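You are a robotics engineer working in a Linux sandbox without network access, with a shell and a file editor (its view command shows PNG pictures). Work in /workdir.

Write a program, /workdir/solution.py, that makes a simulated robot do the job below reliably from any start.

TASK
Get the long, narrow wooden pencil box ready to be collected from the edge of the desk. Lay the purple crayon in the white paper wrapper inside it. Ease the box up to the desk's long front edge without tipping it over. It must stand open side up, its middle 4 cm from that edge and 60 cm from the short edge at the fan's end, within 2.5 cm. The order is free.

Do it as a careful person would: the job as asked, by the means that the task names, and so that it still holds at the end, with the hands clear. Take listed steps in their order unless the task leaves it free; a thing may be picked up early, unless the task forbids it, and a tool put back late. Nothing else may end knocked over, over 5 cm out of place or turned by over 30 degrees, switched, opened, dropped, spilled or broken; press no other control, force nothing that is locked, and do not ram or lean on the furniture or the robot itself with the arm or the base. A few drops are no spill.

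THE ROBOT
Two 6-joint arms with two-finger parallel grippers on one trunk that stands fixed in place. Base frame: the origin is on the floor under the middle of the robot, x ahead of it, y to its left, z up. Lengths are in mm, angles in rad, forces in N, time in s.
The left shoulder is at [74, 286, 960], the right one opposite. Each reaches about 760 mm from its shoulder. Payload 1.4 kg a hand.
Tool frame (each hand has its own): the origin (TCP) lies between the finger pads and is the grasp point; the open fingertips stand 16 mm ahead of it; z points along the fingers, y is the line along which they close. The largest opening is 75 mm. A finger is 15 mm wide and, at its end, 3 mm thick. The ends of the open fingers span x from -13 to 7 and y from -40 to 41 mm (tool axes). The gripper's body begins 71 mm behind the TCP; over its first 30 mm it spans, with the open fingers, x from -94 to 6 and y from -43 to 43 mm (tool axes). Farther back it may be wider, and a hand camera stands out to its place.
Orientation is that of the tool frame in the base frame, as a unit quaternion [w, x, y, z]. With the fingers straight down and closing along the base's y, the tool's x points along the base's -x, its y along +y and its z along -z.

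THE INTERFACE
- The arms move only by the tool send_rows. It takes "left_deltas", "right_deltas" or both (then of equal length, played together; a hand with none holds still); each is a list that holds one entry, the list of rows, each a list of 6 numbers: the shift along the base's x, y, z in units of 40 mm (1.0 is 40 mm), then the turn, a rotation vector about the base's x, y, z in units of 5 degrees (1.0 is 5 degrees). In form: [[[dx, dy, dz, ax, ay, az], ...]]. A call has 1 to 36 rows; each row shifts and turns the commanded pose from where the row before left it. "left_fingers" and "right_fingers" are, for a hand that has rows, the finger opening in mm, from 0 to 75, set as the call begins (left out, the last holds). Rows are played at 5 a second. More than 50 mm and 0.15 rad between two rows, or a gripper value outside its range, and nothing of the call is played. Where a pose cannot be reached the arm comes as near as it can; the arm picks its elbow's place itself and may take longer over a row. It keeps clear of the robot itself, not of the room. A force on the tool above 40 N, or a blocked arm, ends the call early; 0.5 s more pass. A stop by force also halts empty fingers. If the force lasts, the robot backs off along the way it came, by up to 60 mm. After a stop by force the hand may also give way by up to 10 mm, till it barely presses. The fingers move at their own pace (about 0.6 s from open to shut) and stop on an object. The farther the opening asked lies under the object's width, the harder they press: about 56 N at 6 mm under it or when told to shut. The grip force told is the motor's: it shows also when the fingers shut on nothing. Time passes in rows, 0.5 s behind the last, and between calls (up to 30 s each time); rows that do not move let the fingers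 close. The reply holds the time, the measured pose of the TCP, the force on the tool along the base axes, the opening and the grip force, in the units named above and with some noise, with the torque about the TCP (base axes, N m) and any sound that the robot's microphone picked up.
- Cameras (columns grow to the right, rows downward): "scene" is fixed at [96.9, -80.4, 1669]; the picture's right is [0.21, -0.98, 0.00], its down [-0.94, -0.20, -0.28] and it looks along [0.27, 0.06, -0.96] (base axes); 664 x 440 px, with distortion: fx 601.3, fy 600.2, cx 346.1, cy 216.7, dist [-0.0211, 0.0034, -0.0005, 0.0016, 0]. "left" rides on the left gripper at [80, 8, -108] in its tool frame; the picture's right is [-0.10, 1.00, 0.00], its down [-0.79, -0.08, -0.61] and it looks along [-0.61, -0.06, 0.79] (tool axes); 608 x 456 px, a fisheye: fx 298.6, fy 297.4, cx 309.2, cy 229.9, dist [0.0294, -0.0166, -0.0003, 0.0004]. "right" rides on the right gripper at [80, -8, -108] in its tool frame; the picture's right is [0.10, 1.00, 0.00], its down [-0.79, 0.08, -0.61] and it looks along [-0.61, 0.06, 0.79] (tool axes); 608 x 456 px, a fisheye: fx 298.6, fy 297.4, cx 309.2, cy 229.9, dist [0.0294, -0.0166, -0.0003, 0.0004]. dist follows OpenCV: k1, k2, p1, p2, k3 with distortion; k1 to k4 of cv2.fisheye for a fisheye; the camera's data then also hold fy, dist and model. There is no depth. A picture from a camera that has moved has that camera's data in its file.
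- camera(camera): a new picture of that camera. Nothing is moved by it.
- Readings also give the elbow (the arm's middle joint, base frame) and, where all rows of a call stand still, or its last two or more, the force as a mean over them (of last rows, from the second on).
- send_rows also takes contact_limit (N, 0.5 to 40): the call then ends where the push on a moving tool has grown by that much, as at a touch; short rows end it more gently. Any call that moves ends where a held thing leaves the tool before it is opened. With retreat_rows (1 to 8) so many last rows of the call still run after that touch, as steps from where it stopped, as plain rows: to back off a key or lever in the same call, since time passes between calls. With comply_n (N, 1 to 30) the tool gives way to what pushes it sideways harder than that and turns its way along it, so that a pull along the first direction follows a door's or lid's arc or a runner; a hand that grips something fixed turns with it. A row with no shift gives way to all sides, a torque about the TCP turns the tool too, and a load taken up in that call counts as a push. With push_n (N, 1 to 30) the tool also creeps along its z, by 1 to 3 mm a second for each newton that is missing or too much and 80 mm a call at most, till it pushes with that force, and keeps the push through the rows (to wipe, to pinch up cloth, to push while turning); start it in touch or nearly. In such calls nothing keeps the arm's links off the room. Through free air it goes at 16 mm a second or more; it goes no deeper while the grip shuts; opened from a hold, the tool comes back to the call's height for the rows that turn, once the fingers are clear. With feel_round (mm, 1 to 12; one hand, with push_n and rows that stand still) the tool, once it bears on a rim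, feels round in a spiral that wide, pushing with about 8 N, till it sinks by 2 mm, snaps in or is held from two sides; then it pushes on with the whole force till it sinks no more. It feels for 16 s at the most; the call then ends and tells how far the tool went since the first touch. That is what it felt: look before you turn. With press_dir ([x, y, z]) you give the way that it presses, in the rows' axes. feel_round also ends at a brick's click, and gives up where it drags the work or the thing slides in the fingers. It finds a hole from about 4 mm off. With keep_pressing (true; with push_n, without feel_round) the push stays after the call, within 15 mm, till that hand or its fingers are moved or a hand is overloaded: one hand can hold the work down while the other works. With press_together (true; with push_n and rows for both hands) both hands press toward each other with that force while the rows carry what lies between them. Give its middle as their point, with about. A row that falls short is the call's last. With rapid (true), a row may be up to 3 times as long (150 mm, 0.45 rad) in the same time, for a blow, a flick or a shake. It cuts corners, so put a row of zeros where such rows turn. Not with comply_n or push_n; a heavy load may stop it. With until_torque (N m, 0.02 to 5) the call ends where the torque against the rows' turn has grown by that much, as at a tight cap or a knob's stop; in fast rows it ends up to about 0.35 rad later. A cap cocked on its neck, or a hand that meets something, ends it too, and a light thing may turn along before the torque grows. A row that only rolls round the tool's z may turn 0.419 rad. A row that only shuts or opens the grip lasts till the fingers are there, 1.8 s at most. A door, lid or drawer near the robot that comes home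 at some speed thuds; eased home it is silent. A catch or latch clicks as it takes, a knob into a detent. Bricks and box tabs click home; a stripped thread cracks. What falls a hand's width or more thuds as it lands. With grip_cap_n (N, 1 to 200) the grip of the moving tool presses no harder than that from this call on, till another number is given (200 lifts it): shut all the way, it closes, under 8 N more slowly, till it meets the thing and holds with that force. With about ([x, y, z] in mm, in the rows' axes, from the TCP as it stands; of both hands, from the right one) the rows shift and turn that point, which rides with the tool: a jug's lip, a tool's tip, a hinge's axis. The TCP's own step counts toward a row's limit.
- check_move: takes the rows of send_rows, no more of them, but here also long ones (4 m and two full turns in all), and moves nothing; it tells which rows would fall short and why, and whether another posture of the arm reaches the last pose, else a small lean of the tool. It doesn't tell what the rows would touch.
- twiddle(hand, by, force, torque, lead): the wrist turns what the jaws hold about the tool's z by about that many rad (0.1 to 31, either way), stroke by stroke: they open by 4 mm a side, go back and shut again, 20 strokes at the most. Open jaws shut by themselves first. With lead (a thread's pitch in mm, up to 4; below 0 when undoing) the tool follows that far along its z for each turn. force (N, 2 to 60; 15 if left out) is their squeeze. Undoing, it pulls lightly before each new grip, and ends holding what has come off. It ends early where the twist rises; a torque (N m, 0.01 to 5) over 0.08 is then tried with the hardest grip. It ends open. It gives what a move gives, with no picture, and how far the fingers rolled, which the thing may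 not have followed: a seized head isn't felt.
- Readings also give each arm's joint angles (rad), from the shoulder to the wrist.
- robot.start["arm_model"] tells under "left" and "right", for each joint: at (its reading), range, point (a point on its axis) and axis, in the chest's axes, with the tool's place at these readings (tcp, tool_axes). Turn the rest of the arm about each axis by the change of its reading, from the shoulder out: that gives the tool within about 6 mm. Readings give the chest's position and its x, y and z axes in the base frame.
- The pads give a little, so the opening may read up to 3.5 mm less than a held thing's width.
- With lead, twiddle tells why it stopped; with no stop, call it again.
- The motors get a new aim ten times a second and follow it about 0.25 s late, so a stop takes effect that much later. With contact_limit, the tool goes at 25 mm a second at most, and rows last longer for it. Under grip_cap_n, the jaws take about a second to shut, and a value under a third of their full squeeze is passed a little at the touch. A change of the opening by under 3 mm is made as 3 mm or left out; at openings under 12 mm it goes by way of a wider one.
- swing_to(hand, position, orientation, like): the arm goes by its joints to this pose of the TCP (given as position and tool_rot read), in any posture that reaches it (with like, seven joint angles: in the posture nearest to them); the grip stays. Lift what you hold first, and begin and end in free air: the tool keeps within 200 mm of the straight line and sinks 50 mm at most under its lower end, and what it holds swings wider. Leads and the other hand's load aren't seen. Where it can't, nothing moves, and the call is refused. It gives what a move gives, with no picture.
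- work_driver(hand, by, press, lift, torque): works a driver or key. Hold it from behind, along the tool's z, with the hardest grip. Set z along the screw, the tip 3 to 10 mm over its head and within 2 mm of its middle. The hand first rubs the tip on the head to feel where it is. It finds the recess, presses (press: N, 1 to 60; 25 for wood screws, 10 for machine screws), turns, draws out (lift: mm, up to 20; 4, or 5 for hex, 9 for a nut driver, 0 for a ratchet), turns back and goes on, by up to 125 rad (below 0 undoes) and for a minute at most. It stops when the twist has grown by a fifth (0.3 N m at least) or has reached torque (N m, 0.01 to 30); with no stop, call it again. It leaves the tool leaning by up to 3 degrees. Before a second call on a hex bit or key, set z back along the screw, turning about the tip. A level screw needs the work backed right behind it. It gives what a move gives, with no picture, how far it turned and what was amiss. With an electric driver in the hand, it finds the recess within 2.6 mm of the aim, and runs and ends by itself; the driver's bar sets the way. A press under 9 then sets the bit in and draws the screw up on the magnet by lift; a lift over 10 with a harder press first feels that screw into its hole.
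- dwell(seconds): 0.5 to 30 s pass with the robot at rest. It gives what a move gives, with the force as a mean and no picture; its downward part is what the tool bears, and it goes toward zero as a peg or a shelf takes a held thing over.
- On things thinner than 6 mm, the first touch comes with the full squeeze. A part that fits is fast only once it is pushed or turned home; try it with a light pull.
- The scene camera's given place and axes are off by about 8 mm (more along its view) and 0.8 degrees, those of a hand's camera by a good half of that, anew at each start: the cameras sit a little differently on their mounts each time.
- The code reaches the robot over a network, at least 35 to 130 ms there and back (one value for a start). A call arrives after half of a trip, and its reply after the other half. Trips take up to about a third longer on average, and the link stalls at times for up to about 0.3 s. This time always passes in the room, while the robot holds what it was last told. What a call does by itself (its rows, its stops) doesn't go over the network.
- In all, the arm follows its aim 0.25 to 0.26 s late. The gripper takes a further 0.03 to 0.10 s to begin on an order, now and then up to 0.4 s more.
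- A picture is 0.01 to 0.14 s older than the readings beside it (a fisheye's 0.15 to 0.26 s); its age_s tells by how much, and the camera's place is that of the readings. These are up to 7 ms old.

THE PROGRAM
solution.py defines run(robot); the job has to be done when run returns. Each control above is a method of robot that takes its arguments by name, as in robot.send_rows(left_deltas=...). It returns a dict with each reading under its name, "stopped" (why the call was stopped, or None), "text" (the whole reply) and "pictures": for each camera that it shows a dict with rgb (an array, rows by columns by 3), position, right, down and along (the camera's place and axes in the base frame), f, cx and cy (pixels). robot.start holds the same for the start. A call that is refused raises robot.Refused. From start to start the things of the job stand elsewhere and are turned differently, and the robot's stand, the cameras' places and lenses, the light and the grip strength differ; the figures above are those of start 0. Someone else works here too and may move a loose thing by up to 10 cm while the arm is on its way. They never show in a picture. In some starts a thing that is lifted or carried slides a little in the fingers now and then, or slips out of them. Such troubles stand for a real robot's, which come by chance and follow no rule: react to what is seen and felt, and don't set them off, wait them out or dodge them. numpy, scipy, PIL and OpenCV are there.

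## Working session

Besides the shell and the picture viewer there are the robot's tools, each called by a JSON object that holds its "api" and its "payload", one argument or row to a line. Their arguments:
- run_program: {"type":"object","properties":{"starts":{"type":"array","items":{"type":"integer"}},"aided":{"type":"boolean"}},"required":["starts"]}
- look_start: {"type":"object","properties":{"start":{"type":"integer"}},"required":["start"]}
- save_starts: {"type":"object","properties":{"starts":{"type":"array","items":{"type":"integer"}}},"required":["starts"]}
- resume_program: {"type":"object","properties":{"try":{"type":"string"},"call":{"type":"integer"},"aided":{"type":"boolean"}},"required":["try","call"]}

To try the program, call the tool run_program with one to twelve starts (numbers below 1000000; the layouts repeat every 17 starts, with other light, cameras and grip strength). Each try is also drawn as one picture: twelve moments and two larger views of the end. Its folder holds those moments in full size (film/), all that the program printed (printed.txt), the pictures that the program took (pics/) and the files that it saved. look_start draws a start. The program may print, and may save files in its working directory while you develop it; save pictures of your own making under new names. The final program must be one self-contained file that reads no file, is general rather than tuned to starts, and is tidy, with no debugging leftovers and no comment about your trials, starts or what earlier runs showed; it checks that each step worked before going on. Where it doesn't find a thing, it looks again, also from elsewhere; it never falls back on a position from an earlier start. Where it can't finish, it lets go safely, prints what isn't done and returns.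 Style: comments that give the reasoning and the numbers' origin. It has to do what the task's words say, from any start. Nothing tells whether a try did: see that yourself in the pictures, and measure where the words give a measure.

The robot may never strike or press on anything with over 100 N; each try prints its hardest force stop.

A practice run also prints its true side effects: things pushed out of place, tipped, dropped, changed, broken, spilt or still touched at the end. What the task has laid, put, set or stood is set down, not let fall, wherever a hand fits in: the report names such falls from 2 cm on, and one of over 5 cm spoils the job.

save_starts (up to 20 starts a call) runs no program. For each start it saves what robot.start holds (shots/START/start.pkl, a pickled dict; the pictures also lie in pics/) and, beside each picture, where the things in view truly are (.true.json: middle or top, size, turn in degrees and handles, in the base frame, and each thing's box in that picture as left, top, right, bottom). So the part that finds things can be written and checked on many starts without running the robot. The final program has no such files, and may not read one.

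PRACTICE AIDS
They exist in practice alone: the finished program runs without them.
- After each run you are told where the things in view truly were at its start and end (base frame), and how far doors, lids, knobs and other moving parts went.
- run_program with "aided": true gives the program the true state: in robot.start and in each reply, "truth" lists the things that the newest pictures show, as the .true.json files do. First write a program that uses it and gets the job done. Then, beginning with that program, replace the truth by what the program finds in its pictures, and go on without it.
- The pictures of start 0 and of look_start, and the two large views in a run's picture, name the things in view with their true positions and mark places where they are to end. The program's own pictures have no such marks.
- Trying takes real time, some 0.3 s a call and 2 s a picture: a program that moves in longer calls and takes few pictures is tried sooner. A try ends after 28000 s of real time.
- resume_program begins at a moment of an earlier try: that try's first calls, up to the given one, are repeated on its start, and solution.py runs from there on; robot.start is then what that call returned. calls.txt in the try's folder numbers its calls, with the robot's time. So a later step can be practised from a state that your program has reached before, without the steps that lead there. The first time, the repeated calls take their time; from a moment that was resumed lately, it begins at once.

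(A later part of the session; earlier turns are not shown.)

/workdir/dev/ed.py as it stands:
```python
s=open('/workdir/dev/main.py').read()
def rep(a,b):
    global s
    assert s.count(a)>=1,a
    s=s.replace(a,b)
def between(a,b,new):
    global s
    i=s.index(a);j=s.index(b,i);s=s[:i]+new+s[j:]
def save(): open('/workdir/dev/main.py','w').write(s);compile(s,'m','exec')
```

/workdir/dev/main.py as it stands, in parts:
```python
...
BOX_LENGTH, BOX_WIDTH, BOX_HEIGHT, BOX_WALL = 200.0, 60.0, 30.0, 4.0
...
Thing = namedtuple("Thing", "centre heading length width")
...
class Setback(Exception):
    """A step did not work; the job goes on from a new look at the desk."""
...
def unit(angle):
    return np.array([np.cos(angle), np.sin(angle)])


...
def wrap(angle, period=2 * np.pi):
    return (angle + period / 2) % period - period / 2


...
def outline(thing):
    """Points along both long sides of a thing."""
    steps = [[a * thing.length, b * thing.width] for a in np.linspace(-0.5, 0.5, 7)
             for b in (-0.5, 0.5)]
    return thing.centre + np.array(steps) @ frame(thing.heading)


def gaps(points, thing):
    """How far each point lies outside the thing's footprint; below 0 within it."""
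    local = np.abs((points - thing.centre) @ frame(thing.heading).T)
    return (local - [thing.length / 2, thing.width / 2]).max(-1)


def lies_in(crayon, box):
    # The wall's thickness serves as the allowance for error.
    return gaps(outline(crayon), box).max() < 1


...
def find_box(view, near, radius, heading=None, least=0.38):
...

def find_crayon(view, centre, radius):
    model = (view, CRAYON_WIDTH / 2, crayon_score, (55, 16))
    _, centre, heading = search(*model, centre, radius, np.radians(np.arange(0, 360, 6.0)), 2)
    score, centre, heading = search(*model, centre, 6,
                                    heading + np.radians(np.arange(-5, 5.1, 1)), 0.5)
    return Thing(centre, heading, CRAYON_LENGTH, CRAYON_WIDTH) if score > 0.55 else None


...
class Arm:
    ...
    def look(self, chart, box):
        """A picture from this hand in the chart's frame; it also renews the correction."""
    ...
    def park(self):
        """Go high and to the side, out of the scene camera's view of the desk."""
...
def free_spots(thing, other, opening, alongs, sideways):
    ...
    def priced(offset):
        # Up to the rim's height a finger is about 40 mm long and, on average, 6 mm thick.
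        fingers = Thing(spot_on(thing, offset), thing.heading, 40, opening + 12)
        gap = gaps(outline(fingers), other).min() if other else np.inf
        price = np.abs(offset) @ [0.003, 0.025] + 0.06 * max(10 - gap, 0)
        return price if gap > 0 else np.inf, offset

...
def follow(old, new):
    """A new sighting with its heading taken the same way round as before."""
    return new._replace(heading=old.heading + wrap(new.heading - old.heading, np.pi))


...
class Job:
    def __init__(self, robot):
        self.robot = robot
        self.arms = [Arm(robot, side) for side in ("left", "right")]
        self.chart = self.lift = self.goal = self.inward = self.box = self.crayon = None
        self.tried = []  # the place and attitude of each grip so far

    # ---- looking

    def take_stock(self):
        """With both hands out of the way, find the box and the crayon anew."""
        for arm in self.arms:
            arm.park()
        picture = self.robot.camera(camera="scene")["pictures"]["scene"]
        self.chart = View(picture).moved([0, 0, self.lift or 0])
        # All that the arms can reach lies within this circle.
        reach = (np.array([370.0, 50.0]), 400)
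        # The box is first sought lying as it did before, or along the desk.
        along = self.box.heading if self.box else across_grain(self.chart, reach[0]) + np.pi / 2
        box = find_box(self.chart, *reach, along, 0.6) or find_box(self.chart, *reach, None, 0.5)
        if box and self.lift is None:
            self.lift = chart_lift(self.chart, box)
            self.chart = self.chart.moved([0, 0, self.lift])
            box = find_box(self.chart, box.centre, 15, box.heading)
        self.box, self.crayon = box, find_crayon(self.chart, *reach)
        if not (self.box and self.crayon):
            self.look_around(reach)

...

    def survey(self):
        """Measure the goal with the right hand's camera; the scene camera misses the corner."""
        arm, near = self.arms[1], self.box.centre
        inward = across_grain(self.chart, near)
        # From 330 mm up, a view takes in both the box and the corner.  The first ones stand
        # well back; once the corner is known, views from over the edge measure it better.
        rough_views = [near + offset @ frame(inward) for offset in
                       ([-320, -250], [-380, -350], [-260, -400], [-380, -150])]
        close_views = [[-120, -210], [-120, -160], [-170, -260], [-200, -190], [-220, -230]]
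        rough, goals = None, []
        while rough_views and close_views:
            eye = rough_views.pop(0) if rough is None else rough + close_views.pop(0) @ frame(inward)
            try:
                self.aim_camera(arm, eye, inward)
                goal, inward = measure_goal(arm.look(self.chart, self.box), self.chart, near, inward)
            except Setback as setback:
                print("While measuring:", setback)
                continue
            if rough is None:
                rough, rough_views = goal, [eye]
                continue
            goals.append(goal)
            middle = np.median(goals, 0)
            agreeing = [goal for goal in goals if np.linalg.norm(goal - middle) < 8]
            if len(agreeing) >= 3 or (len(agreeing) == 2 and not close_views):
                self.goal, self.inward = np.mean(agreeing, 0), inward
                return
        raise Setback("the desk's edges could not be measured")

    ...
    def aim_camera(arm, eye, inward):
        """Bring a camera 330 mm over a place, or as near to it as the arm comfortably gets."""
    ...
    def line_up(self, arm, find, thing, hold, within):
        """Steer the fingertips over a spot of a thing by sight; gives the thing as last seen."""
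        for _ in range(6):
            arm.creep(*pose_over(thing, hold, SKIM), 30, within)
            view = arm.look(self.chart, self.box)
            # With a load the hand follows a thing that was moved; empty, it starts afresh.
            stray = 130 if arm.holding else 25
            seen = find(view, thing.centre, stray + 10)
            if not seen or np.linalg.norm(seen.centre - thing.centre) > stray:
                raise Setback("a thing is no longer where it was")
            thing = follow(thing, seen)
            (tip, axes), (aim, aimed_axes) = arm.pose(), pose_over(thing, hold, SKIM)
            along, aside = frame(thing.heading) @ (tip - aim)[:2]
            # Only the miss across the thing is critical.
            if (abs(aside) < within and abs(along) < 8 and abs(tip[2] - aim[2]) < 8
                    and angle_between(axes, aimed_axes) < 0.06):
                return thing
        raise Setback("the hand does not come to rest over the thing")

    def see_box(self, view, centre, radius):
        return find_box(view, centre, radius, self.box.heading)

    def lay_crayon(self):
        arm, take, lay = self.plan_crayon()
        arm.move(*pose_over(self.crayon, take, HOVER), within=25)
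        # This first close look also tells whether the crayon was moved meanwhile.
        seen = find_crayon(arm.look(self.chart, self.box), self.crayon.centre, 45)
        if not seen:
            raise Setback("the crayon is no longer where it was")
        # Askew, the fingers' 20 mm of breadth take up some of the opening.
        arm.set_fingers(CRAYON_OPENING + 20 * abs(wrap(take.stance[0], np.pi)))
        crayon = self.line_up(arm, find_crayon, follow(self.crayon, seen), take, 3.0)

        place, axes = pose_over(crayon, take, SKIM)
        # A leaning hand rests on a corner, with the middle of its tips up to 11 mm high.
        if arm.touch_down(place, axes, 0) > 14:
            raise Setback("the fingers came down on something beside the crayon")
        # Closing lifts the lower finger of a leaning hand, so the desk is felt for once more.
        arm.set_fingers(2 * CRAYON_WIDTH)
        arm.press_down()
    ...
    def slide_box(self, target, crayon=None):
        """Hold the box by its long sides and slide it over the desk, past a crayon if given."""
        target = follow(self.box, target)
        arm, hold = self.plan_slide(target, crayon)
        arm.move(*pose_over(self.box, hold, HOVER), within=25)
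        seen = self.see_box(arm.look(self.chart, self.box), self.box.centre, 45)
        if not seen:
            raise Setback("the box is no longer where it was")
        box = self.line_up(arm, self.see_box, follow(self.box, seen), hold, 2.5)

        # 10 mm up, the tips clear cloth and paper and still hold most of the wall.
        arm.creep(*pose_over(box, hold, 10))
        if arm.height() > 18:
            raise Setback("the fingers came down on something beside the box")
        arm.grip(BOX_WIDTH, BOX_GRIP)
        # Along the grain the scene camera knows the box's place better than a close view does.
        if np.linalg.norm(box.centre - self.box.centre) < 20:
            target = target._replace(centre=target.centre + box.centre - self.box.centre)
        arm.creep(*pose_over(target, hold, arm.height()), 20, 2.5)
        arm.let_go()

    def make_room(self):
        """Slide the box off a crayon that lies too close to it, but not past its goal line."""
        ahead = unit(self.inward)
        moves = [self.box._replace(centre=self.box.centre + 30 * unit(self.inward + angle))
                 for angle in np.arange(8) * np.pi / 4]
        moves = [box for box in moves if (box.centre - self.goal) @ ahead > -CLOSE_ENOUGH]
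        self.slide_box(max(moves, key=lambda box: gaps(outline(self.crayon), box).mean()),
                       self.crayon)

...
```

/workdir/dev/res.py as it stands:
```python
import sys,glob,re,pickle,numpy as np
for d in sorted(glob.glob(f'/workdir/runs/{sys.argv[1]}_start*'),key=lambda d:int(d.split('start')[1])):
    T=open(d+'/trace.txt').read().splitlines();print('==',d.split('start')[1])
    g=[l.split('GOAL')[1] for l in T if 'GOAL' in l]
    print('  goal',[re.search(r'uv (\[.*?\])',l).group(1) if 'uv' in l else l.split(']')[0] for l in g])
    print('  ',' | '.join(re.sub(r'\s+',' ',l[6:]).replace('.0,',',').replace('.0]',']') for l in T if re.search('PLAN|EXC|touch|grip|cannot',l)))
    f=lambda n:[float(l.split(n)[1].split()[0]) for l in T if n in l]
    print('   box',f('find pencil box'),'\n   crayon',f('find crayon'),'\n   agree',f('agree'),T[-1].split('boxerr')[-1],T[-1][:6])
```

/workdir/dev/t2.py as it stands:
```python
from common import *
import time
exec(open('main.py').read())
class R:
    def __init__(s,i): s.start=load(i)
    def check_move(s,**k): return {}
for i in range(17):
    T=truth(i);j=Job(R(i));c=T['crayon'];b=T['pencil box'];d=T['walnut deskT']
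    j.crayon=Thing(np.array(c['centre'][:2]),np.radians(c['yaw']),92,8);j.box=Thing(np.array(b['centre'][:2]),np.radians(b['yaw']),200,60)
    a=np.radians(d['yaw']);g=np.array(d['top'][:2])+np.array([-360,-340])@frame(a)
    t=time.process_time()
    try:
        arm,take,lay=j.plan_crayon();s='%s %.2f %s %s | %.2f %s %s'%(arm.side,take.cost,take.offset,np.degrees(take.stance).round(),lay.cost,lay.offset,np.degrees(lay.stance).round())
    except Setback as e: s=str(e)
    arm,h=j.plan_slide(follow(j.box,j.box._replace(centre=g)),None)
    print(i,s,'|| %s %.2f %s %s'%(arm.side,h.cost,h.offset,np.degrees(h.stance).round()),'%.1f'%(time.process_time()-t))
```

```bash
cd /workdir/dev; awk '/PLAN slide/{p=1} p{print} /STOCK/{if(p)exit}' ../runs/012_start2/trace.txt | cut -c1-170 | head -70
```

```text
 40.5 PLAN slide right [0.0, 20.0, 0.0] [0 0]
 40.5       r t124 n20 aim [521.3, -43.7, 95.0] [89.3, 20.0, 0.0] err [-0.9, -1.3, 5.8] [-0.1, -1.1, -0.5] F[-7.5, -3.0, -0.9] o75.1 
 40.5   pic 11 right
 40.7    mount [0.3, -3.9, 0.8] 0.82
 43.1    reg doubt 1.0 agree 0.42 [5.7, 6.7, 0.9] [-4.7, 1.4, 3.4]
 43.1   look shift [-3.2, -1.6, -8.1] turn [-4.7, 1.4, 3.4] h 92.7
 43.4    find pencil box 0.63 [522.0, -44.4] 89.8 vs truth [4.0, 8.6] -0.2
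 43.4       r t128 n2 aim [519.6, -45.5, 67.8] [91.0, 17.6, 0.2] err [-3.6, 2.4, -9.2] [-0.7, 1.3, 0.7] F[10.3, 5.6, 0.1] o75.1 
 43.5       r t130 n2 aim [522.0, -44.4, 43.0] [89.8, 20.0, 0.0] err [-0.7, -0.2, -3.7] [0.1, 0.3, 0.1] F[13.3, 6.4, -1.3] o75.1 
 43.5       r t130 n1 aim [522.0, -44.4, 43.0] [89.8, 20.0, 0.0] err [-0.7, -0.7, -1.0] [0.0, 0.3, 0.0] F[-1.7, -0.6, -2.7] o75.1 
 43.5   pic 12 right
 43.7    mount [0.6, -3.4, 0.8] 0.86
 45.1    reg doubt 0.4 agree 0.42 [4.0, 1.0, -0.6] [-0.0, -0.4, -0.0]
 45.1   look shift [1.5, -0.7, -8.8] turn [-4.7, 1.0, 3.3] h 41.3
 45.4    find pencil box 0.59 [522.1, -36.9] 90.3 vs truth [4.1, 16.1] 0.3
 45.4       r t133 n1 aim [522.1, -36.9, 43.0] [90.3, 20.0, 0.0] err [1.5, -3.4, -1.2] [0.2, 0.1, -0.7] F[4.8, 1.2, -0.9] o75.1 
 45.4       r t134 n1 aim [522.1, -36.9, 43.0] [90.3, 20.0, 0.0] err [0.3, 2.7, 3.4] [0.3, -0.3, 0.2] F[-4.5, -2.5, -1.3] o75.1 
 45.4       r t135 n1 aim [522.1, -36.9, 43.0] [90.3, 20.0, 0.0] err [0.9, 2.2, 2.6] [0.4, -0.4, 0.2] F[6.3, 2.2, 0.5] o75.1 
 45.4       r t136 n1 aim [522.1, -36.9, 43.0] [90.3, 20.0, 0.0] err [-0.4, 0.9, 1.5] [-0.0, -0.1, -0.0] F[0.7, 0.8, -0.2] o75.1 
 45.4   pic 13 right
 45.7    mount [0.3, -3.4, 0.8] 0.85
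 47.2    reg doubt 0.4 agree 0.44 [0.3, -1.6, 0.2] [0.0, -0.0, -0.2]
 47.2   look shift [2.4, -2.1, -8.5] turn [-4.7, 1.0, 3.1] h 44.8
 47.5    find pencil box 0.58 [522.2, -28.7] 90.3 vs truth [4.2, 24.3] 0.3
 47.5       r t139 n1 aim [522.2, -28.7, 43.0] [90.3, 20.0, 0.0] err [2.6, -1.4, 7.6] [0.4, -0.9, -0.1] F[-7.6, -3.6, -0.4] o75.1 
 47.5       r t140 n1 aim [522.2, -28.7, 43.0] [90.3, 20.0, 0.0] err [-1.3, 0.4, -2.2] [-0.3, 0.2, 0.1] F[-8.6, -4.5, -0.5] o75.1 
 47.5       r t140 n1 aim [522.2, -28.7, 43.0] [90.3, 20.0, 0.0] err [1.9, 0.3, 2.5] [-0.0, -0.0, -0.1] F[4.5, 3.5, 1.3] o75.1 
 47.5       r t141 n1 aim [522.2, -28.7, 43.0] [90.3, 20.0, 0.0] err [-1.8, -0.9, -5.3] [-0.4, 0.6, -0.1] F[2.9, 1.4, 0.7] o75.1 
 47.5   pic 14 right
 47.8    mount [0.6, -3.6, 0.5] 0.83
 49.2    reg doubt 0.4 agree 0.43 [-0.7, -1.7, 0.1] [-0.0, -0.0, 0.1]
 49.2   look shift [1.5, -3.9, -8.4] turn [-4.7, 0.9, 3.2] h 37.8
 49.5    find pencil box 0.62 [522.0, -45.5] 89.8 vs truth [4.0, 7.5] -0.2
 49.5       r t144 n2 aim [522.0, -45.5, 43.0] [89.8, 20.0, 0.0] err [-2.8, 0.3, -7.5] [-0.4, 0.7, -0.1] F[12.1, 5.5, -1.0] o75.1 
 49.5       r t145 n1 aim [522.0, -45.5, 43.0] [89.8, 20.0, 0.0] err [-2.6, -0.4, -4.9] [-0.3, 0.6, -0.2] F[-3.6, -0.6, -2.4] o75.1 
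 49.5       r t146 n1 aim [522.0, -45.5, 43.0] [89.8, 20.0, 0.0] err [1.6, 0.1, 1.8] [0.2, -0.5, 0.2] F[1.1, 0.9, -0.6] o75.1 
 49.5   pic 15 right
 49.8    mount [0.6, -3.6, 0.8] 0.86
 51.3    reg doubt 0.4 agree 0.43 [0.5, 2.4, -0.2] [-0.1, -0.0, 0.1]
 51.3   look shift [1.8, -1.7, -8.9] turn [-4.8, 0.9, 3.3] h 44.3
 51.6    find pencil box 0.61 [522.1, -34.8] 90.3 vs truth [4.1, 18.2] 0.3
 51.6       r t149 n1 aim [522.1, -34.8, 43.0] [90.3, 20.0, 0.0] err [4.0, -3.5, 9.5] [0.5, -1.0, -0.3] F[-5.6, -3.8, 0.6] o75.1 
 51.6       r t150 n1 aim [522.1, -34.8, 43.0] [90.3, 20.0, 0.0] err [0.9, 2.5, 6.9] [0.3, -0.6, 0.3] F[0.3, 0.3, 1.3] o75.1 
 51.6       r t151 n1 aim [522.1, -34.8, 43.0] [90.3, 20.0, 0.0] err [1.1, 1.7, 0.8] [0.1, -0.3, 0.1] F[4.9, 2.0, 1.2] o75.1 
 51.6   pic 16 right
 51.9    mount [0.3, -3.6, 0.5] 0.86
 53.3    reg doubt 0.4 agree 0.45 [-0.4, -0.7, 0.6] [0.0, 0.1, -0.2]
 53.3   look shift [1.6, -2.2, -8.1] turn [-4.8, 1.0, 3.1] h 44.6
 53.6    find pencil box 0.63 [522.0, -44.1] 89.8 vs truth [4.0, 8.9] -0.2
 53.6       r t154 n1 aim [522.0, -44.1, 43.0] [89.8, 20.0, 0.0] err [-4.5, 0.4, -10.2] [-0.8, 1.2, 0.1] F[3.9, 1.9, -0.2] o75.1 
 53.6       r t154 n1 aim [522.0, -44.1, 43.0] [89.8, 20.0, 0.0] err [-2.0, -1.1, -6.2] [-0.3, 0.5, -0.2] F[-1.5, -0.1, -1.2] o75.1 
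 53.6       r t155 n1 aim [522.0, -44.1, 43.0] [89.8, 20.0, 0.0] err [0.5, -1.5, -0.8] [0.1, 0.4, -0.4] F[-2.2, -0.2, -2.5] o75.1 
 53.6   pic 17 right
 53.9    mount [0.6, -3.6, 0.8] 0.85
 55.4    reg doubt 0.4 agree 0.42 [-0.0, -1.1, -1.0] [-0.0, -0.1, 0.2]
 55.4   look shift [1.3, -3.4, -9.2] turn [-4.8, 0.9, 3.4] h 41.1
 55.7    find pencil box 0.61 [522.1, -39.1] 89.8 vs truth [4.1, 13.9] -0.2
 55.8       r t158 n2 aim [522.1, -45.3, 34.9] [89.6, 20.1, 0.2] err [1.4, 0.5, 6.4] [0.3, -0.4, 0.2] F[-0.6, -0.5, -0.5] o75.1 
 55.8       r t160 n4 aim [522.1, -43.7, 28.7] [89.7, 20.1, 0.2] err [3.4, 2.0, 6.7] [0.7, -1.1, 0.2] F[3.4, 1.1, 1.6] o75.1 
 55.8       r t161 n4 aim [522.1, -42.2, 22.4] [89.7, 20.0, 0.1] err [1.0, -0.9, 3.6] [0.1, -0.2, 0.2] F[-11.2, -4.8, 0.9] o75.1 
 55.8       r t163 n3 aim [522.1, -40.7, 16.2] [89.7, 20.0, 0.1] err [2.1, 0.9, 2.6] [0.3, -0.4, 0.1] F[0.4, -0.9, 1.1] o75.1 
 55.8       r t164 n3 aim [522.1, -39.1, 10.0] [89.8, 20.0, 0.0] err [-1.2, 0.7, -0.6] [0.0, 0.2, -0.3] F[1.6, -0.1, 1.6] o75.1 
 55.8       r t167 n6 still h 6.4 F[-4.6, -2.4, 0.6] o60.2 
 55.8   grip o 60.2 h 6.4
 55.8       r t168 n2 aim [508.3, -52.2, 6.4] [89.3, 19.7, 0.7] err [4.0, 8.0, -0.6] [0.7, -1.1, 0.3] F[9.9, 5.1, 0.2] o59.8 
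 55.8       r t169 n3 aim [497.8, -64.7, 6.4] [89.2, 19.8, 0.5] err [1.5, 0.3, -1.1] [0.3, -0.6, 0.3] F[7.1, 3.8, 0.8] o59.8 
 55.8       r t170 n2 aim [487.4, -77.1, 6.4] [89.1, 19.9, 0.3] err [1.1, -0.5, -1.3] [0.0, 0.5, -0.0] F[9.0, 5.7, -0.8] o59.8 
 55.8       r t171 n2 aim [476.9, -89.6, 6.4] [89.0, 19.9, 0.2] err [-3.0, -0.8, -1.3] [-0.3, 0.9, -0.2] F[5.8, 3.2, -0.6] o59.8 
 55.8       r t172 n2 aim [466.5, -102.1, 6.4] [88.9, 20.0, 0.0] err [-2.5, -2.3, -1.6] [-0.3, 0.3, -0.2] F[5.8, 3.2, -0.9] o59.8 
 55.8       r t173 n1 aim [466.5, -102.1, 6.4] [88.9, 20.0, 0.0] err [-2.8, -2.1, -1.8] [-0.4, 0.4, -0.0] F[1.7, 0.9, -0.7] o59.8 
```

```bash
cd /workdir/dev; python3 - <<'E'
from ed import *
rep('''def find_crayon(view, centre, radius):''','''def find_crayon(view, centre, radius, least=0.5):''')
rep('''CRAYON_WIDTH) if score > 0.55 else None''','''CRAYON_WIDTH) if score > least else None''')
rep('''    # The wall's thickness serves as the allowance for error.
    return gaps(outline(crayon), box).max() < 1
''','''    # Against the wall it is 4 mm within the footprint from inside, 8 mm beyond it from outside.
    return gaps(outline(crayon), box).max() < 2
''')
rep('''        self.tried = []  # the place and attitude of each grip so far
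''','''        self.tried = []    # the place and attitude of each grip so far
        self.mirages = []  # places where a close look showed no crayon after all
        self.shifts_left = 3
''')
between('''        self.box, self.crayon = box, find_crayon''','''    def survey(self):''','''        # From so far, the desk's pale edge looks a little like the crayon; hence the high bar.
        crayon = find_crayon(self.chart, *reach, 0.63)
        if crayon and any(np.linalg.norm(crayon.centre - place) < 15 for place in self.mirages):
            crayon = None
        earlier = [thing for thing in (box or self.box, self.crayon) if thing]
        self.box, self.crayon = box, crayon
        if not (box and crayon):
            self.look_around(reach, earlier)

    def look_around(self, reach, likely):
        """Search with the hands' cameras, which see behind walls and under the robot's plate."""
        # First along the box and round the crayon's last place, then all over the desk.
        sights = [(thing.centre, thing.heading if thing.length == BOX_LENGTH else None)
                  for thing in likely]
        sights += [(np.array(place), None) for place in
                   ([250, 60], [400, -100], [450, 250], [520, 50])]
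        for place, axis in sights:
            arm = min(self.arms, key=lambda arm: np.linalg.norm(place - arm.shoulder))
            heading = np.arctan2(*(place - arm.shoulder)[::-1])
            if axis is not None:
                heading += wrap(axis - heading, np.pi)
            try:
                self.aim_camera(arm, place - 130 * unit(heading), heading)
                view = arm.look(self.chart, self.box or Thing(reach[0], 0, 0, 0))
                self.box = self.box or find_box(view, *reach, None, 0.55)
                self.crayon = self.crayon or find_crayon(view, *reach, 0.63)
            except Setback as setback:
                print("While searching:", setback)
            arm.park()
            if self.box and self.crayon:
                return
        raise Setback("the " + ("crayon" if self.box else "box") + " is nowhere to be seen")

    def see_crayon(self, view):
        """The crayon in a hand's first close view, which also tells if it was moved meanwhile."""
        seen = find_crayon(view, self.crayon.centre, 45)
        if not seen:
            self.mirages.append(self.crayon.centre)
            raise Setback("the crayon is not where it was seen")
        return follow(self.crayon, seen)

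    def see_box(self, view, near, radius):
        seen = find_box(view, near, radius, self.box.heading)
        if not seen:
            return None
        # The ends show poorly from close by, so a small change lengthwise is not believed.
        along = unit(seen.heading) @ (seen.centre - near)
        return seen._replace(centre=seen.centre - along * unit(seen.heading) * (abs(along) < 20))

''')
rep('''    def see_box(self, view, centre, radius):
        return find_box(view, centre, radius, self.box.heading)

''','')
rep('''        # This first close look also tells whether the crayon was moved meanwhile.
        seen = find_crayon(arm.look(self.chart, self.box), self.crayon.centre, 45)
        if not seen:
            raise Setback("the crayon is no longer where it was")
''','''        crayon = self.see_crayon(arm.look(self.chart, self.box))
''')
rep("self.line_up(arm, find_crayon, follow(self.crayon, seen), take, 3.0)","self.line_up(arm, find_crayon, crayon, take, 3.0)")
rep('''        seen = self.see_box(arm.look(self.chart, self.box), self.box.centre, 45)
        if not seen:
            raise Setback("the box is no longer where it was")
''','''        view = arm.look(self.chart, self.box)
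        seen = self.see_box(view, self.box.centre, 45)
        if not seen:
            raise Setback("the box is not where it was seen")
        if crayon:
            self.see_crayon(view)
''')
rep('''        # Along the grain the scene camera knows the box's place better than a close view does.
        if np.linalg''','''        # The scene camera judges the result, so a small gap between the two views is carried over.
        if np.linalg''')
rep('''        ahead = unit(self.inward)
        moves =''','''        self.shifts_left -= 1
        if self.shifts_left < 0:
            raise Setback("the fingers find no room round the crayon")
        ahead = unit(self.inward)
        moves =''')
rep('''        gap = gaps(outline(fingers), other).min() if other else np.inf
''','''        gap = np.inf
        if other:
            # The fingers stay either outside the other thing or, if that is the box, within it.
            distances = gaps(outline(fingers), other)
            gap = max(distances.min(), -BOX_WALL - distances.max())
''')
save()
E
python3 t2.py | sed -n '6p'
```

```text
5 left 1.34 [-28   0] [180.  10. -20.] | 0.00 [0 0] [180.  10.   0.] || left 0.00 [0 0] [180.  10.   0.] 0.7
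```

{"api": "run_program", "payload": {
  "starts": [22,39,19,3],
  "aided": true
}}

```text
start 22: the program ran to its end; ended at 1112 s after 265 calls; force stops 0; side effects: none; picture: runs/013_start22/film.png
truly, at the start (base frame, mm): crayon middle [192.0, 182.0, 764.0], turned 124.0 degrees; pencil box top [356.0, 47.0, 764.0], turned 135.0 degrees; pencil box middle [356.0, 47.0, 775.0], turned 135.0 degrees; walnut desk top [318.0, 417.0, 760.0], turned 45.0 degrees; felt board eraser middle [364.0, 279.0, 776.0], turned 53.0 degrees; winding key middle [409.0, 338.0, 796.0], turned to -0.0 degrees (shut 0.0, open 1440.0); music box lid middle [459.0, 388.0, 850.0], turned to -0.0 degrees (shut 0.0, open 100.0); notepad middle [283.0, 368.0, 764.0], turned -43.0 degrees; music box middle [460.0, 389.0, 797.0], turned 45.0 degrees; coin middle [347.0, 474.0, 761.0], turned 45.0 degrees; coin middle [393.0, 484.0, 761.0], turned 75.0 degrees; reading record card middle [180.0, 470.0, 760.0], turned -45.0 degrees; tumbler middle [622.0, 311.0, 806.0], turned -45.0 degrees; coin middle [424.0, 523.0, 761.0], turned 105.0 degrees; ink pad middle [321.0, 576.0, 767.0], turned 45.0 degrees; water jug middle [658.0, 474.0, 865.0], turned 45.0 degrees
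truly, at the end (base frame, mm): crayon middle [144.0, 106.0, 764.0], turned 179.0 degrees; pencil box top [356.0, 47.0, 764.0], turned 135.0 degrees; pencil box middle [356.0, 47.0, 775.0], turned 135.0 degrees; walnut desk top [318.0, 417.0, 760.0], turned 45.0 degrees; reading record card middle [180.0, 470.0, 760.0], turned -45.0 degrees; coin middle [347.0, 474.0, 761.0], turned 45.0 degrees; notepad middle [283.0, 368.0, 764.0], turned -43.0 degrees; ink pad middle [321.0, 576.0, 767.0], turned 45.0 degrees; music box lid middle [459.0, 388.0, 850.0], turned to -0.0 degrees (shut 0.0, open 100.0); coin middle [393.0, 484.0, 761.0], turned 75.0 degrees; winding key middle [409.0, 338.0, 796.0], turned to -0.0 degrees (shut 0.0, open 1440.0); coin middle [424.0, 523.0, 761.0], turned 105.0 degrees; music box middle [460.0, 389.0, 797.0], turned 45.0 degrees; felt board eraser middle [364.0, 279.0, 776.0], turned 53.0 degrees; money box middle [502.0, 629.0, 800.0], turned 45.0 degrees; water jug middle [658.0, 474.0, 865.0], turned 45.0 degrees
truly, parts that move: winding key turns from 0 (shut) to 1440 (open) degrees: -0 at the start, -0 to -0 on the way, -0 at the end; music box lid turns from 0 (shut) to 100 (open) degrees: -0 at the start, -0 to -0 on the way, -0 at the end; ink pad lid turns from 0 (shut) to 180 (open) degrees: 180 at the start, 180 to 180 on the way, 180 at the end; small spray bottle trigger turns from 0 (shut) to 20 (open) degrees: -0 at the start, -0 to -0 on the way, -0 at the end
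Setback: the hand's picture does not match the desk
Setback: the grip missed
Setback: the crayon is nowhere to be seen
Setback: the crayon is nowhere to be seen
Setback: the crayon is nowhere to be seen
Setback: the crayon is nowhere to be seen
Setback: the crayon is nowhere to be seen
Setback: the crayon is nowhere to be seen
Setback: the crayon is nowhere to be seen
Setback: the crayon is nowhere to be seen
Setback: the crayon is nowhere to be seen
Setback: the crayon is nowhere to be seen
Setback: the crayon is nowhere to be seen
Setback: the crayon is nowhere to be seen
Setback: the crayon is nowhere to be seen
Not done: the crayon is not in the box; the box is not at its place by the edge.

start 39: the program ran to its end; ended at 208 s after 121 calls; force stops 0; side effects: none; picture: runs/013_start39/film.png
truly, at the start (base frame, mm): crayon middle [192.0, 182.0, 764.0], turned 124.0 degrees; pencil box top [356.0, 47.0, 764.0], turned 135.0 degrees; pencil box middle [356.0, 47.0, 775.0], turned 135.0 degrees; walnut desk top [318.0, 417.0, 760.0], turned 45.0 degrees; felt board eraser middle [364.0, 279.0, 776.0], turned 53.0 degrees; winding key middle [409.0, 338.0, 796.0], turned to -0.0 degrees (shut 0.0, open 1440.0); music box lid middle [459.0, 388.0, 850.0], turned to -0.0 degrees (shut 0.0, open 100.0); notepad middle [283.0, 368.0, 764.0], turned -43.0 degrees; music box middle [460.0, 389.0, 797.0], turned 45.0 degrees; coin middle [347.0, 474.0, 761.0], turned 45.0 degrees; tumbler middle [622.0, 311.0, 806.0], turned -45.0 degrees; coin middle [393.0, 484.0, 761.0], turned 75.0 degrees; reading record card middle [180.0, 470.0, 760.0], turned -45.0 degrees; coin middle [424.0, 523.0, 761.0], turned 105.0 degrees; checked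 duster middle [686.0, 108.0, 763.0], its own corners [[680.0, -139.0, 763.0], [914.0, 89.0, 764.0], [696.0, 331.0, 765.0], [463.0, 103.0, 764.0]], 100% lying open; water jug middle [658.0, 474.0, 865.0], turned 45.0 degrees
truly, at the end (base frame, mm): crayon middle [272.0, -71.0, 768.0], turned 135.0 degrees; pencil box top [309.0, -79.0, 764.0], turned 135.0 degrees; pencil box middle [309.0, -79.0, 775.0], turned 135.0 degrees; walnut desk top [318.0, 417.0, 760.0], turned 45.0 degrees; reading record card middle [180.0, 470.0, 760.0], turned -45.0 degrees; rubber stamp middle [205.0, 601.0, 799.0], turned -33.0 degrees; coin middle [347.0, 474.0, 761.0], turned 45.0 degrees; notepad middle [283.0, 368.0, 764.0], turned -43.0 degrees; music box lid middle [459.0, 388.0, 850.0], turned to -0.0 degrees (shut 0.0, open 100.0); winding key middle [409.0, 338.0, 796.0], turned to -0.0 degrees (shut 0.0, open 1440.0); music box middle [460.0, 389.0, 797.0], turned 45.0 degrees; felt board eraser middle [364.0, 279.0, 776.0], turned 53.0 degrees; coloured pencil middle [82.0, 598.0, 763.0], turned -135.0 degrees; coloured pencil middle [68.0, 648.0, 763.0], turned -127.0 degrees; money box middle [502.0, 629.0, 800.0], turned 45.0 degrees; coloured pencil middle [29.0, 665.0, 763.0], turned -138.0 degrees
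truly, parts that move: winding key turns from 0 (shut) to 1440 (open) degrees: -0 at the start, -0 to -0 on the way, -0 at the end; music box lid turns from 0 (shut) to 100 (open) degrees: -0 at the start, -0 to -0 on the way, -0 at the end; ink pad lid turns from 0 (shut) to 180 (open) degrees: 180 at the start, 180 to 180 on the way, 180 at the end; money box lid turns from 0 (shut) to 110 (open) degrees: -0 at the start, -0 to -0 on the way, -0 at the end
Done: the crayon lies in the box, and the box stands at its place by the edge.

start 19: the program ran to its end; ended at 193 s after 107 calls; force stops 0; side effects: none; picture: runs/013_start19/film.png
truly, at the start (base frame, mm): crayon middle [551.0, 123.0, 764.0], turned 116.0 degrees; pencil box top [519.0, -52.0, 764.0], turned 90.0 degrees; pencil box middle [519.0, -52.0, 775.0], turned 90.0 degrees; walnut desk top [820.0, 220.0, 760.0], turned 0.0 degrees
truly, at the end (base frame, mm): crayon middle [457.0, -109.0, 768.0], turned 89.0 degrees; pencil box top [459.0, -116.0, 764.0], turned 89.0 degrees; pencil box middle [459.0, -116.0, 775.0], turned 89.0 degrees; walnut desk top [820.0, 220.0, 760.0], turned 0.0 degrees; chalk slate middle [580.0, -550.0, 765.0], turned 0.0 degrees
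truly, parts that move: winding key turns from 0 (shut) to 1440 (open) degrees: -0 at the start, -0 to -0 on the way, -0 at the end; music box lid turns from 0 (shut) to 100 (open) degrees: -0 at the start, -0 to -0 on the way, -0 at the end
Setback: a thing is no longer where it was
Done: the crayon lies in the box, and the box stands at its place by the edge.

start 3: the program ran to its end; ended at 170 s after 98 calls; force stops 0; side effects: none; picture: runs/013_start3/film.png
truly, at the start (base frame, mm): crayon middle [281.0, 124.0, 764.0], turned 1.0 degrees; pencil box top [498.0, 21.0, 764.0], turned 135.0 degrees; pencil box middle [498.0, 21.0, 775.0], turned 135.0 degrees; walnut desk top [424.0, 382.0, 760.0], turned 45.0 degrees; felt board eraser middle [470.0, 244.0, 776.0], turned 53.0 degrees; notepad middle [389.0, 332.0, 764.0], turned -43.0 degrees; winding key middle [515.0, 303.0, 796.0], turned to -0.0 degrees (shut 0.0, open 1440.0); reading record card middle [286.0, 435.0, 760.0], turned -45.0 degrees; music box lid middle [565.0, 353.0, 850.0], turned to -0.0 degrees (shut 0.0, open 100.0); music box middle [566.0, 353.0, 797.0], turned 45.0 degrees; coin middle [453.0, 438.0, 761.0], turned 45.0 degrees; coin middle [499.0, 449.0, 761.0], turned 75.0 degrees; rubber stamp middle [311.0, 566.0, 799.0], turned -33.0 degrees
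truly, at the end (base frame, mm): crayon middle [379.0, -109.0, 768.0], turned -46.0 degrees; pencil box top [412.0, -114.0, 764.0], turned 134.0 degrees; pencil box middle [412.0, -114.0, 775.0], turned 134.0 degrees; walnut desk top [424.0, 382.0, 760.0], turned 45.0 degrees; rubber stamp middle [311.0, 566.0, 799.0], turned -33.0 degrees; reading record card middle [286.0, 435.0, 760.0], turned -45.0 degrees; coloured pencil middle [188.0, 563.0, 763.0], turned -135.0 degrees; coloured pencil middle [174.0, 612.0, 763.0], turned -127.0 degrees; dial middle [283.0, 693.0, 808.0], turned to 0.0 degrees (shut 0.0, open 355.0); ink pad middle [427.0, 540.0, 767.0], turned 45.0 degrees; coloured pencil middle [135.0, 630.0, 763.0], turned -138.0 degrees; notepad middle [389.0, 332.0, 764.0], turned -43.0 degrees; reading timer middle [283.0, 693.0, 777.0], turned -45.0 degrees; coin middle [453.0, 438.0, 761.0], turned 45.0 degrees; ink pad lid middle [481.0, 594.0, 772.0], turned to 180.0 degrees (shut 0.0, open 180.0); coin middle [499.0, 449.0, 761.0], turned 75.0 degrees
truly, parts that move: winding key turns from 0 (shut) to 1440 (open) degrees: -0 at the start, -0 to -0 on the way, -0 at the end; music box lid turns from 0 (shut) to 100 (open) degrees: -0 at the start, -0 to -0 on the way, -0 at the end; dial turns from 0 (shut) to 355 (open) degrees: 0 at the start, 0 to 0 on the way, 0 at the end; ink pad lid turns from 0 (shut) to 180 (open) degrees: 180 at the start, 180 to 180 on the way, 180 at the end; top desk drawer slides from 0 (shut) to 360 (open) mm: 0 at the start, 0 to 0 on the way, 0 at the end
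Done: the crayon lies in the box, and the box stands at its place by the edge.
```

```bash
cd /workdir/dev; python3 res.py 013 | cut -c1-700
```

```text
== 3
  goal ['[0.7, -0.5]', '[0.6, -0.4]', '[0.9, 1.2]', '[0.6, -0.4]']
   PLAN crayon left ([0, 10, 0], [0, 0]) [180, 10, 0] [24 0] |  touch h 3.3 F[-1.9, 2.3, 5.2] |  grip o 6.7 h 3.4 |  touch h 7.5 F[2.1, -0.6, 3.8] | PLAN slide left [180, 20, 0] [0 0] |  grip o 59.9 h 8.5 |  touch h 10.1 F[-3, 5.2, 5.1]
   box [0.81, 0.82, 0.82, 0.51, 0.83, 0.67, 0.68, 0.68, 0.8] 
   crayon [0.95, 0.95, 0.96, 0.96, 0.95, 0.85] 
   agree [0.32, 0.28, 0.41, 0.28, 0.56, 0.54, 0.53, 0.6, 0.59, 0.49, 0.49]  [-0.7, -3.3]  51.7 
== 19
  goal ['[1.1, 2.5]', '[1.5, 2.4]', '[1.5, 2.9]', '[1.6, 1.4]']
   PLAN crayon left ([180, 20, 0], [0, 0]) [180, 20, 10] [24 0] | EXC Setback('a thing is no longer where it was') | PLAN crayon left ([180, 40, 0], [28, 0]) [180, 40, 0] [24 0] |  touch h 4.8 F[-6.5, 1.7, 3.5] |  grip o 7.0 h 4.7 |  touch h 8.5 F[0.7, 0.4, 3.3] | PLAN slide right [0, 30, 0] [0 0] |  grip o 59.8 h 6.9 |  touch h 4.6 F[3.6, 1.1, 4.4]
   box [0.76, 0.82, 0.82, 0.82, 0.53, 0.79, 0.54, 0.54, 0.53, 0.82] 
   crayon [0.75, 0.74, 0.8, 0.13, 0.76, 0.83, 0.75, 0.84, 0.86] 
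   agree [0.26, 0.45, 0.46, 0.36, 0.51, 0.35, 0.48, 0.46, 0.42, 0.45, 0.44, 0.37, 0.38]  [-2.4, 1.9]  61.0 
== 22
  goal ['[2.0, 15.1]', '[0.7, 3.3]', '[0.7, 3.0]', '[0.8, 1.4]']
    cannot follow right |  cannot follow right | PLAN crayon right ([210, -20, 0], [-28, 0]) [180, -20, 0] [0 0] | EXC Setback("the hand's picture does not match the desk") |  cannot follow right |  cannot follow right |  cannot follow right |  cannot follow right |  cannot follow right | PLAN crayon right ([210, -20, 0], [-28, 0]) [180, -20, 0] [0 0] |  touch h 4.4 F[-1.2, -1.5, 4.3] | EXC Setback('the grip missed') | EXC Setback('the crayon is nowhere to be seen') | EXC Setback('the crayon is nowhere to be seen') | EXC Setback('the crayon is nowhere to be seen') | EXC Setback('the crayon is nowhere to be seen') | EXC Setback('the crayon is nowhere to be seen') | EXC Setback('the crayon is 
   box [0.92, 0.92, 0.92, 0.92, 0.92, 0.92, 0.92, 0.92, 0.92, 0.92, 0.92, 0.92, 0.92, 0.92, 0.92, 0.92, 0.92] 
   crayon [0.97, 0.97, 0.97, 0.97, 0.98, 0.98, 0.23, 0.24, 0.36, 0.44, 0.4, 0.3, 0.25, 0.23, 0.24, 0.37, 0.4, 0.29, 0.27, 0.23, 0.24, 0.43, 0.37, 0.3, 0.24, 0.23, 0.24, 0.39, 0.39, 0.31, 0.24, 0.23, 0.24, 0.35, 0.38, 0.31, 0.29, 0.23, 0.24, 0.34, 0.38, 0.3, 0.26, 0.23, 0.24, 0.43, 0.38, 0.3, 0.25, 0.23, 0.24, 0.34, 0.38, 0.3, 0.25, 0.23, 0.24, 0.39, 0.37, 0.3, 0.23, 0.23, 0.24, 0.41, 0.39, 0.3, 0.29, 0.23, 0.24, 0.36, 0.44, 0.31, 0.24, 0.23, 0.24, 0.44, 0.36, 0.31, 0.24, 0.23, 0.24, 0.38, 0.39, 0.3, 0.23] 
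   agree [0.22, 0.32, 0.35, 0.31, 0.13, 0.13, 0.16, 0.26, 0.32, 0.35, 0.21, 0.29, 0.34, 0.45, 0.46, 0.35, 0.29, 0.34, 0.45, 0.46, 0.34, 0.29, 0.34, 0.45, 0.45, 0.35, 0.3, 0.34, 0.45, 0.46, 0.34, 0.29, 0.35, 0.45, 0.46, 0.35, 0.29, 0.34, 0.45, 0.46, 0.34, 0.29, 0.34, 0.45, 0.46, 0.34, 0.29, 0.34, 0.45, 0.46, 0.34, 0.3, 0.34, 0.45, 0.46, 0.35, 0.29, 0.34, 0.45, 0.45, 0.35, 0.29, 0.35, 0.44, 0.46, 0.34, 0.29, 0.34, 0.45, 0.45, 0.34, 0.3, 0.35, 0.45, 0.45] 608.6 EXC Setback('the crayon is nowhere to be seen') 608.6 
== 39
  goal ['[1.5, -1.6]', '[1.7, -2.3]', '[1.7, -2.4]', '[1.9, -5.6]']
   PLAN crayon left ([180, 10, -20], [-28, 0]) [180, 10, 0] [0 0] |  touch h 4.9 F[-0.3, 2.1, 6.9] |  grip o 6.6 h 1.0 |  touch h 6.5 F[-1.6, 1.2, 5.2] | PLAN slide left [180, 10, 0] [0 0] |  grip o 59.8 h 9.2 |  touch h 12.1 F[2.9, 0, 7.6] | PLAN slide left [180, 10, 0] [0 0] |  grip o 59.8 h 9.0 |  touch h 9.2 F[-0.4, 2.9, 4.6]
   box [0.84, 0.92, 0.92, 0.48, 0.9, 0.71, 0.71, 0.71, 0.86, 0.6, 0.61, 0.59, 0.85] 
   crayon [0.89, 0.89, 0.94, 0.94, 0.94, 0.85, 0.85] 
   agree [0.31, 0.42, 0.4, 0.36, 0.26, 0.22, 0.31, 0.54, 0.61, 0.54, 0.56, 0.56, 0.53, 0.54]  [2.7, 0.2]  55.0 
```

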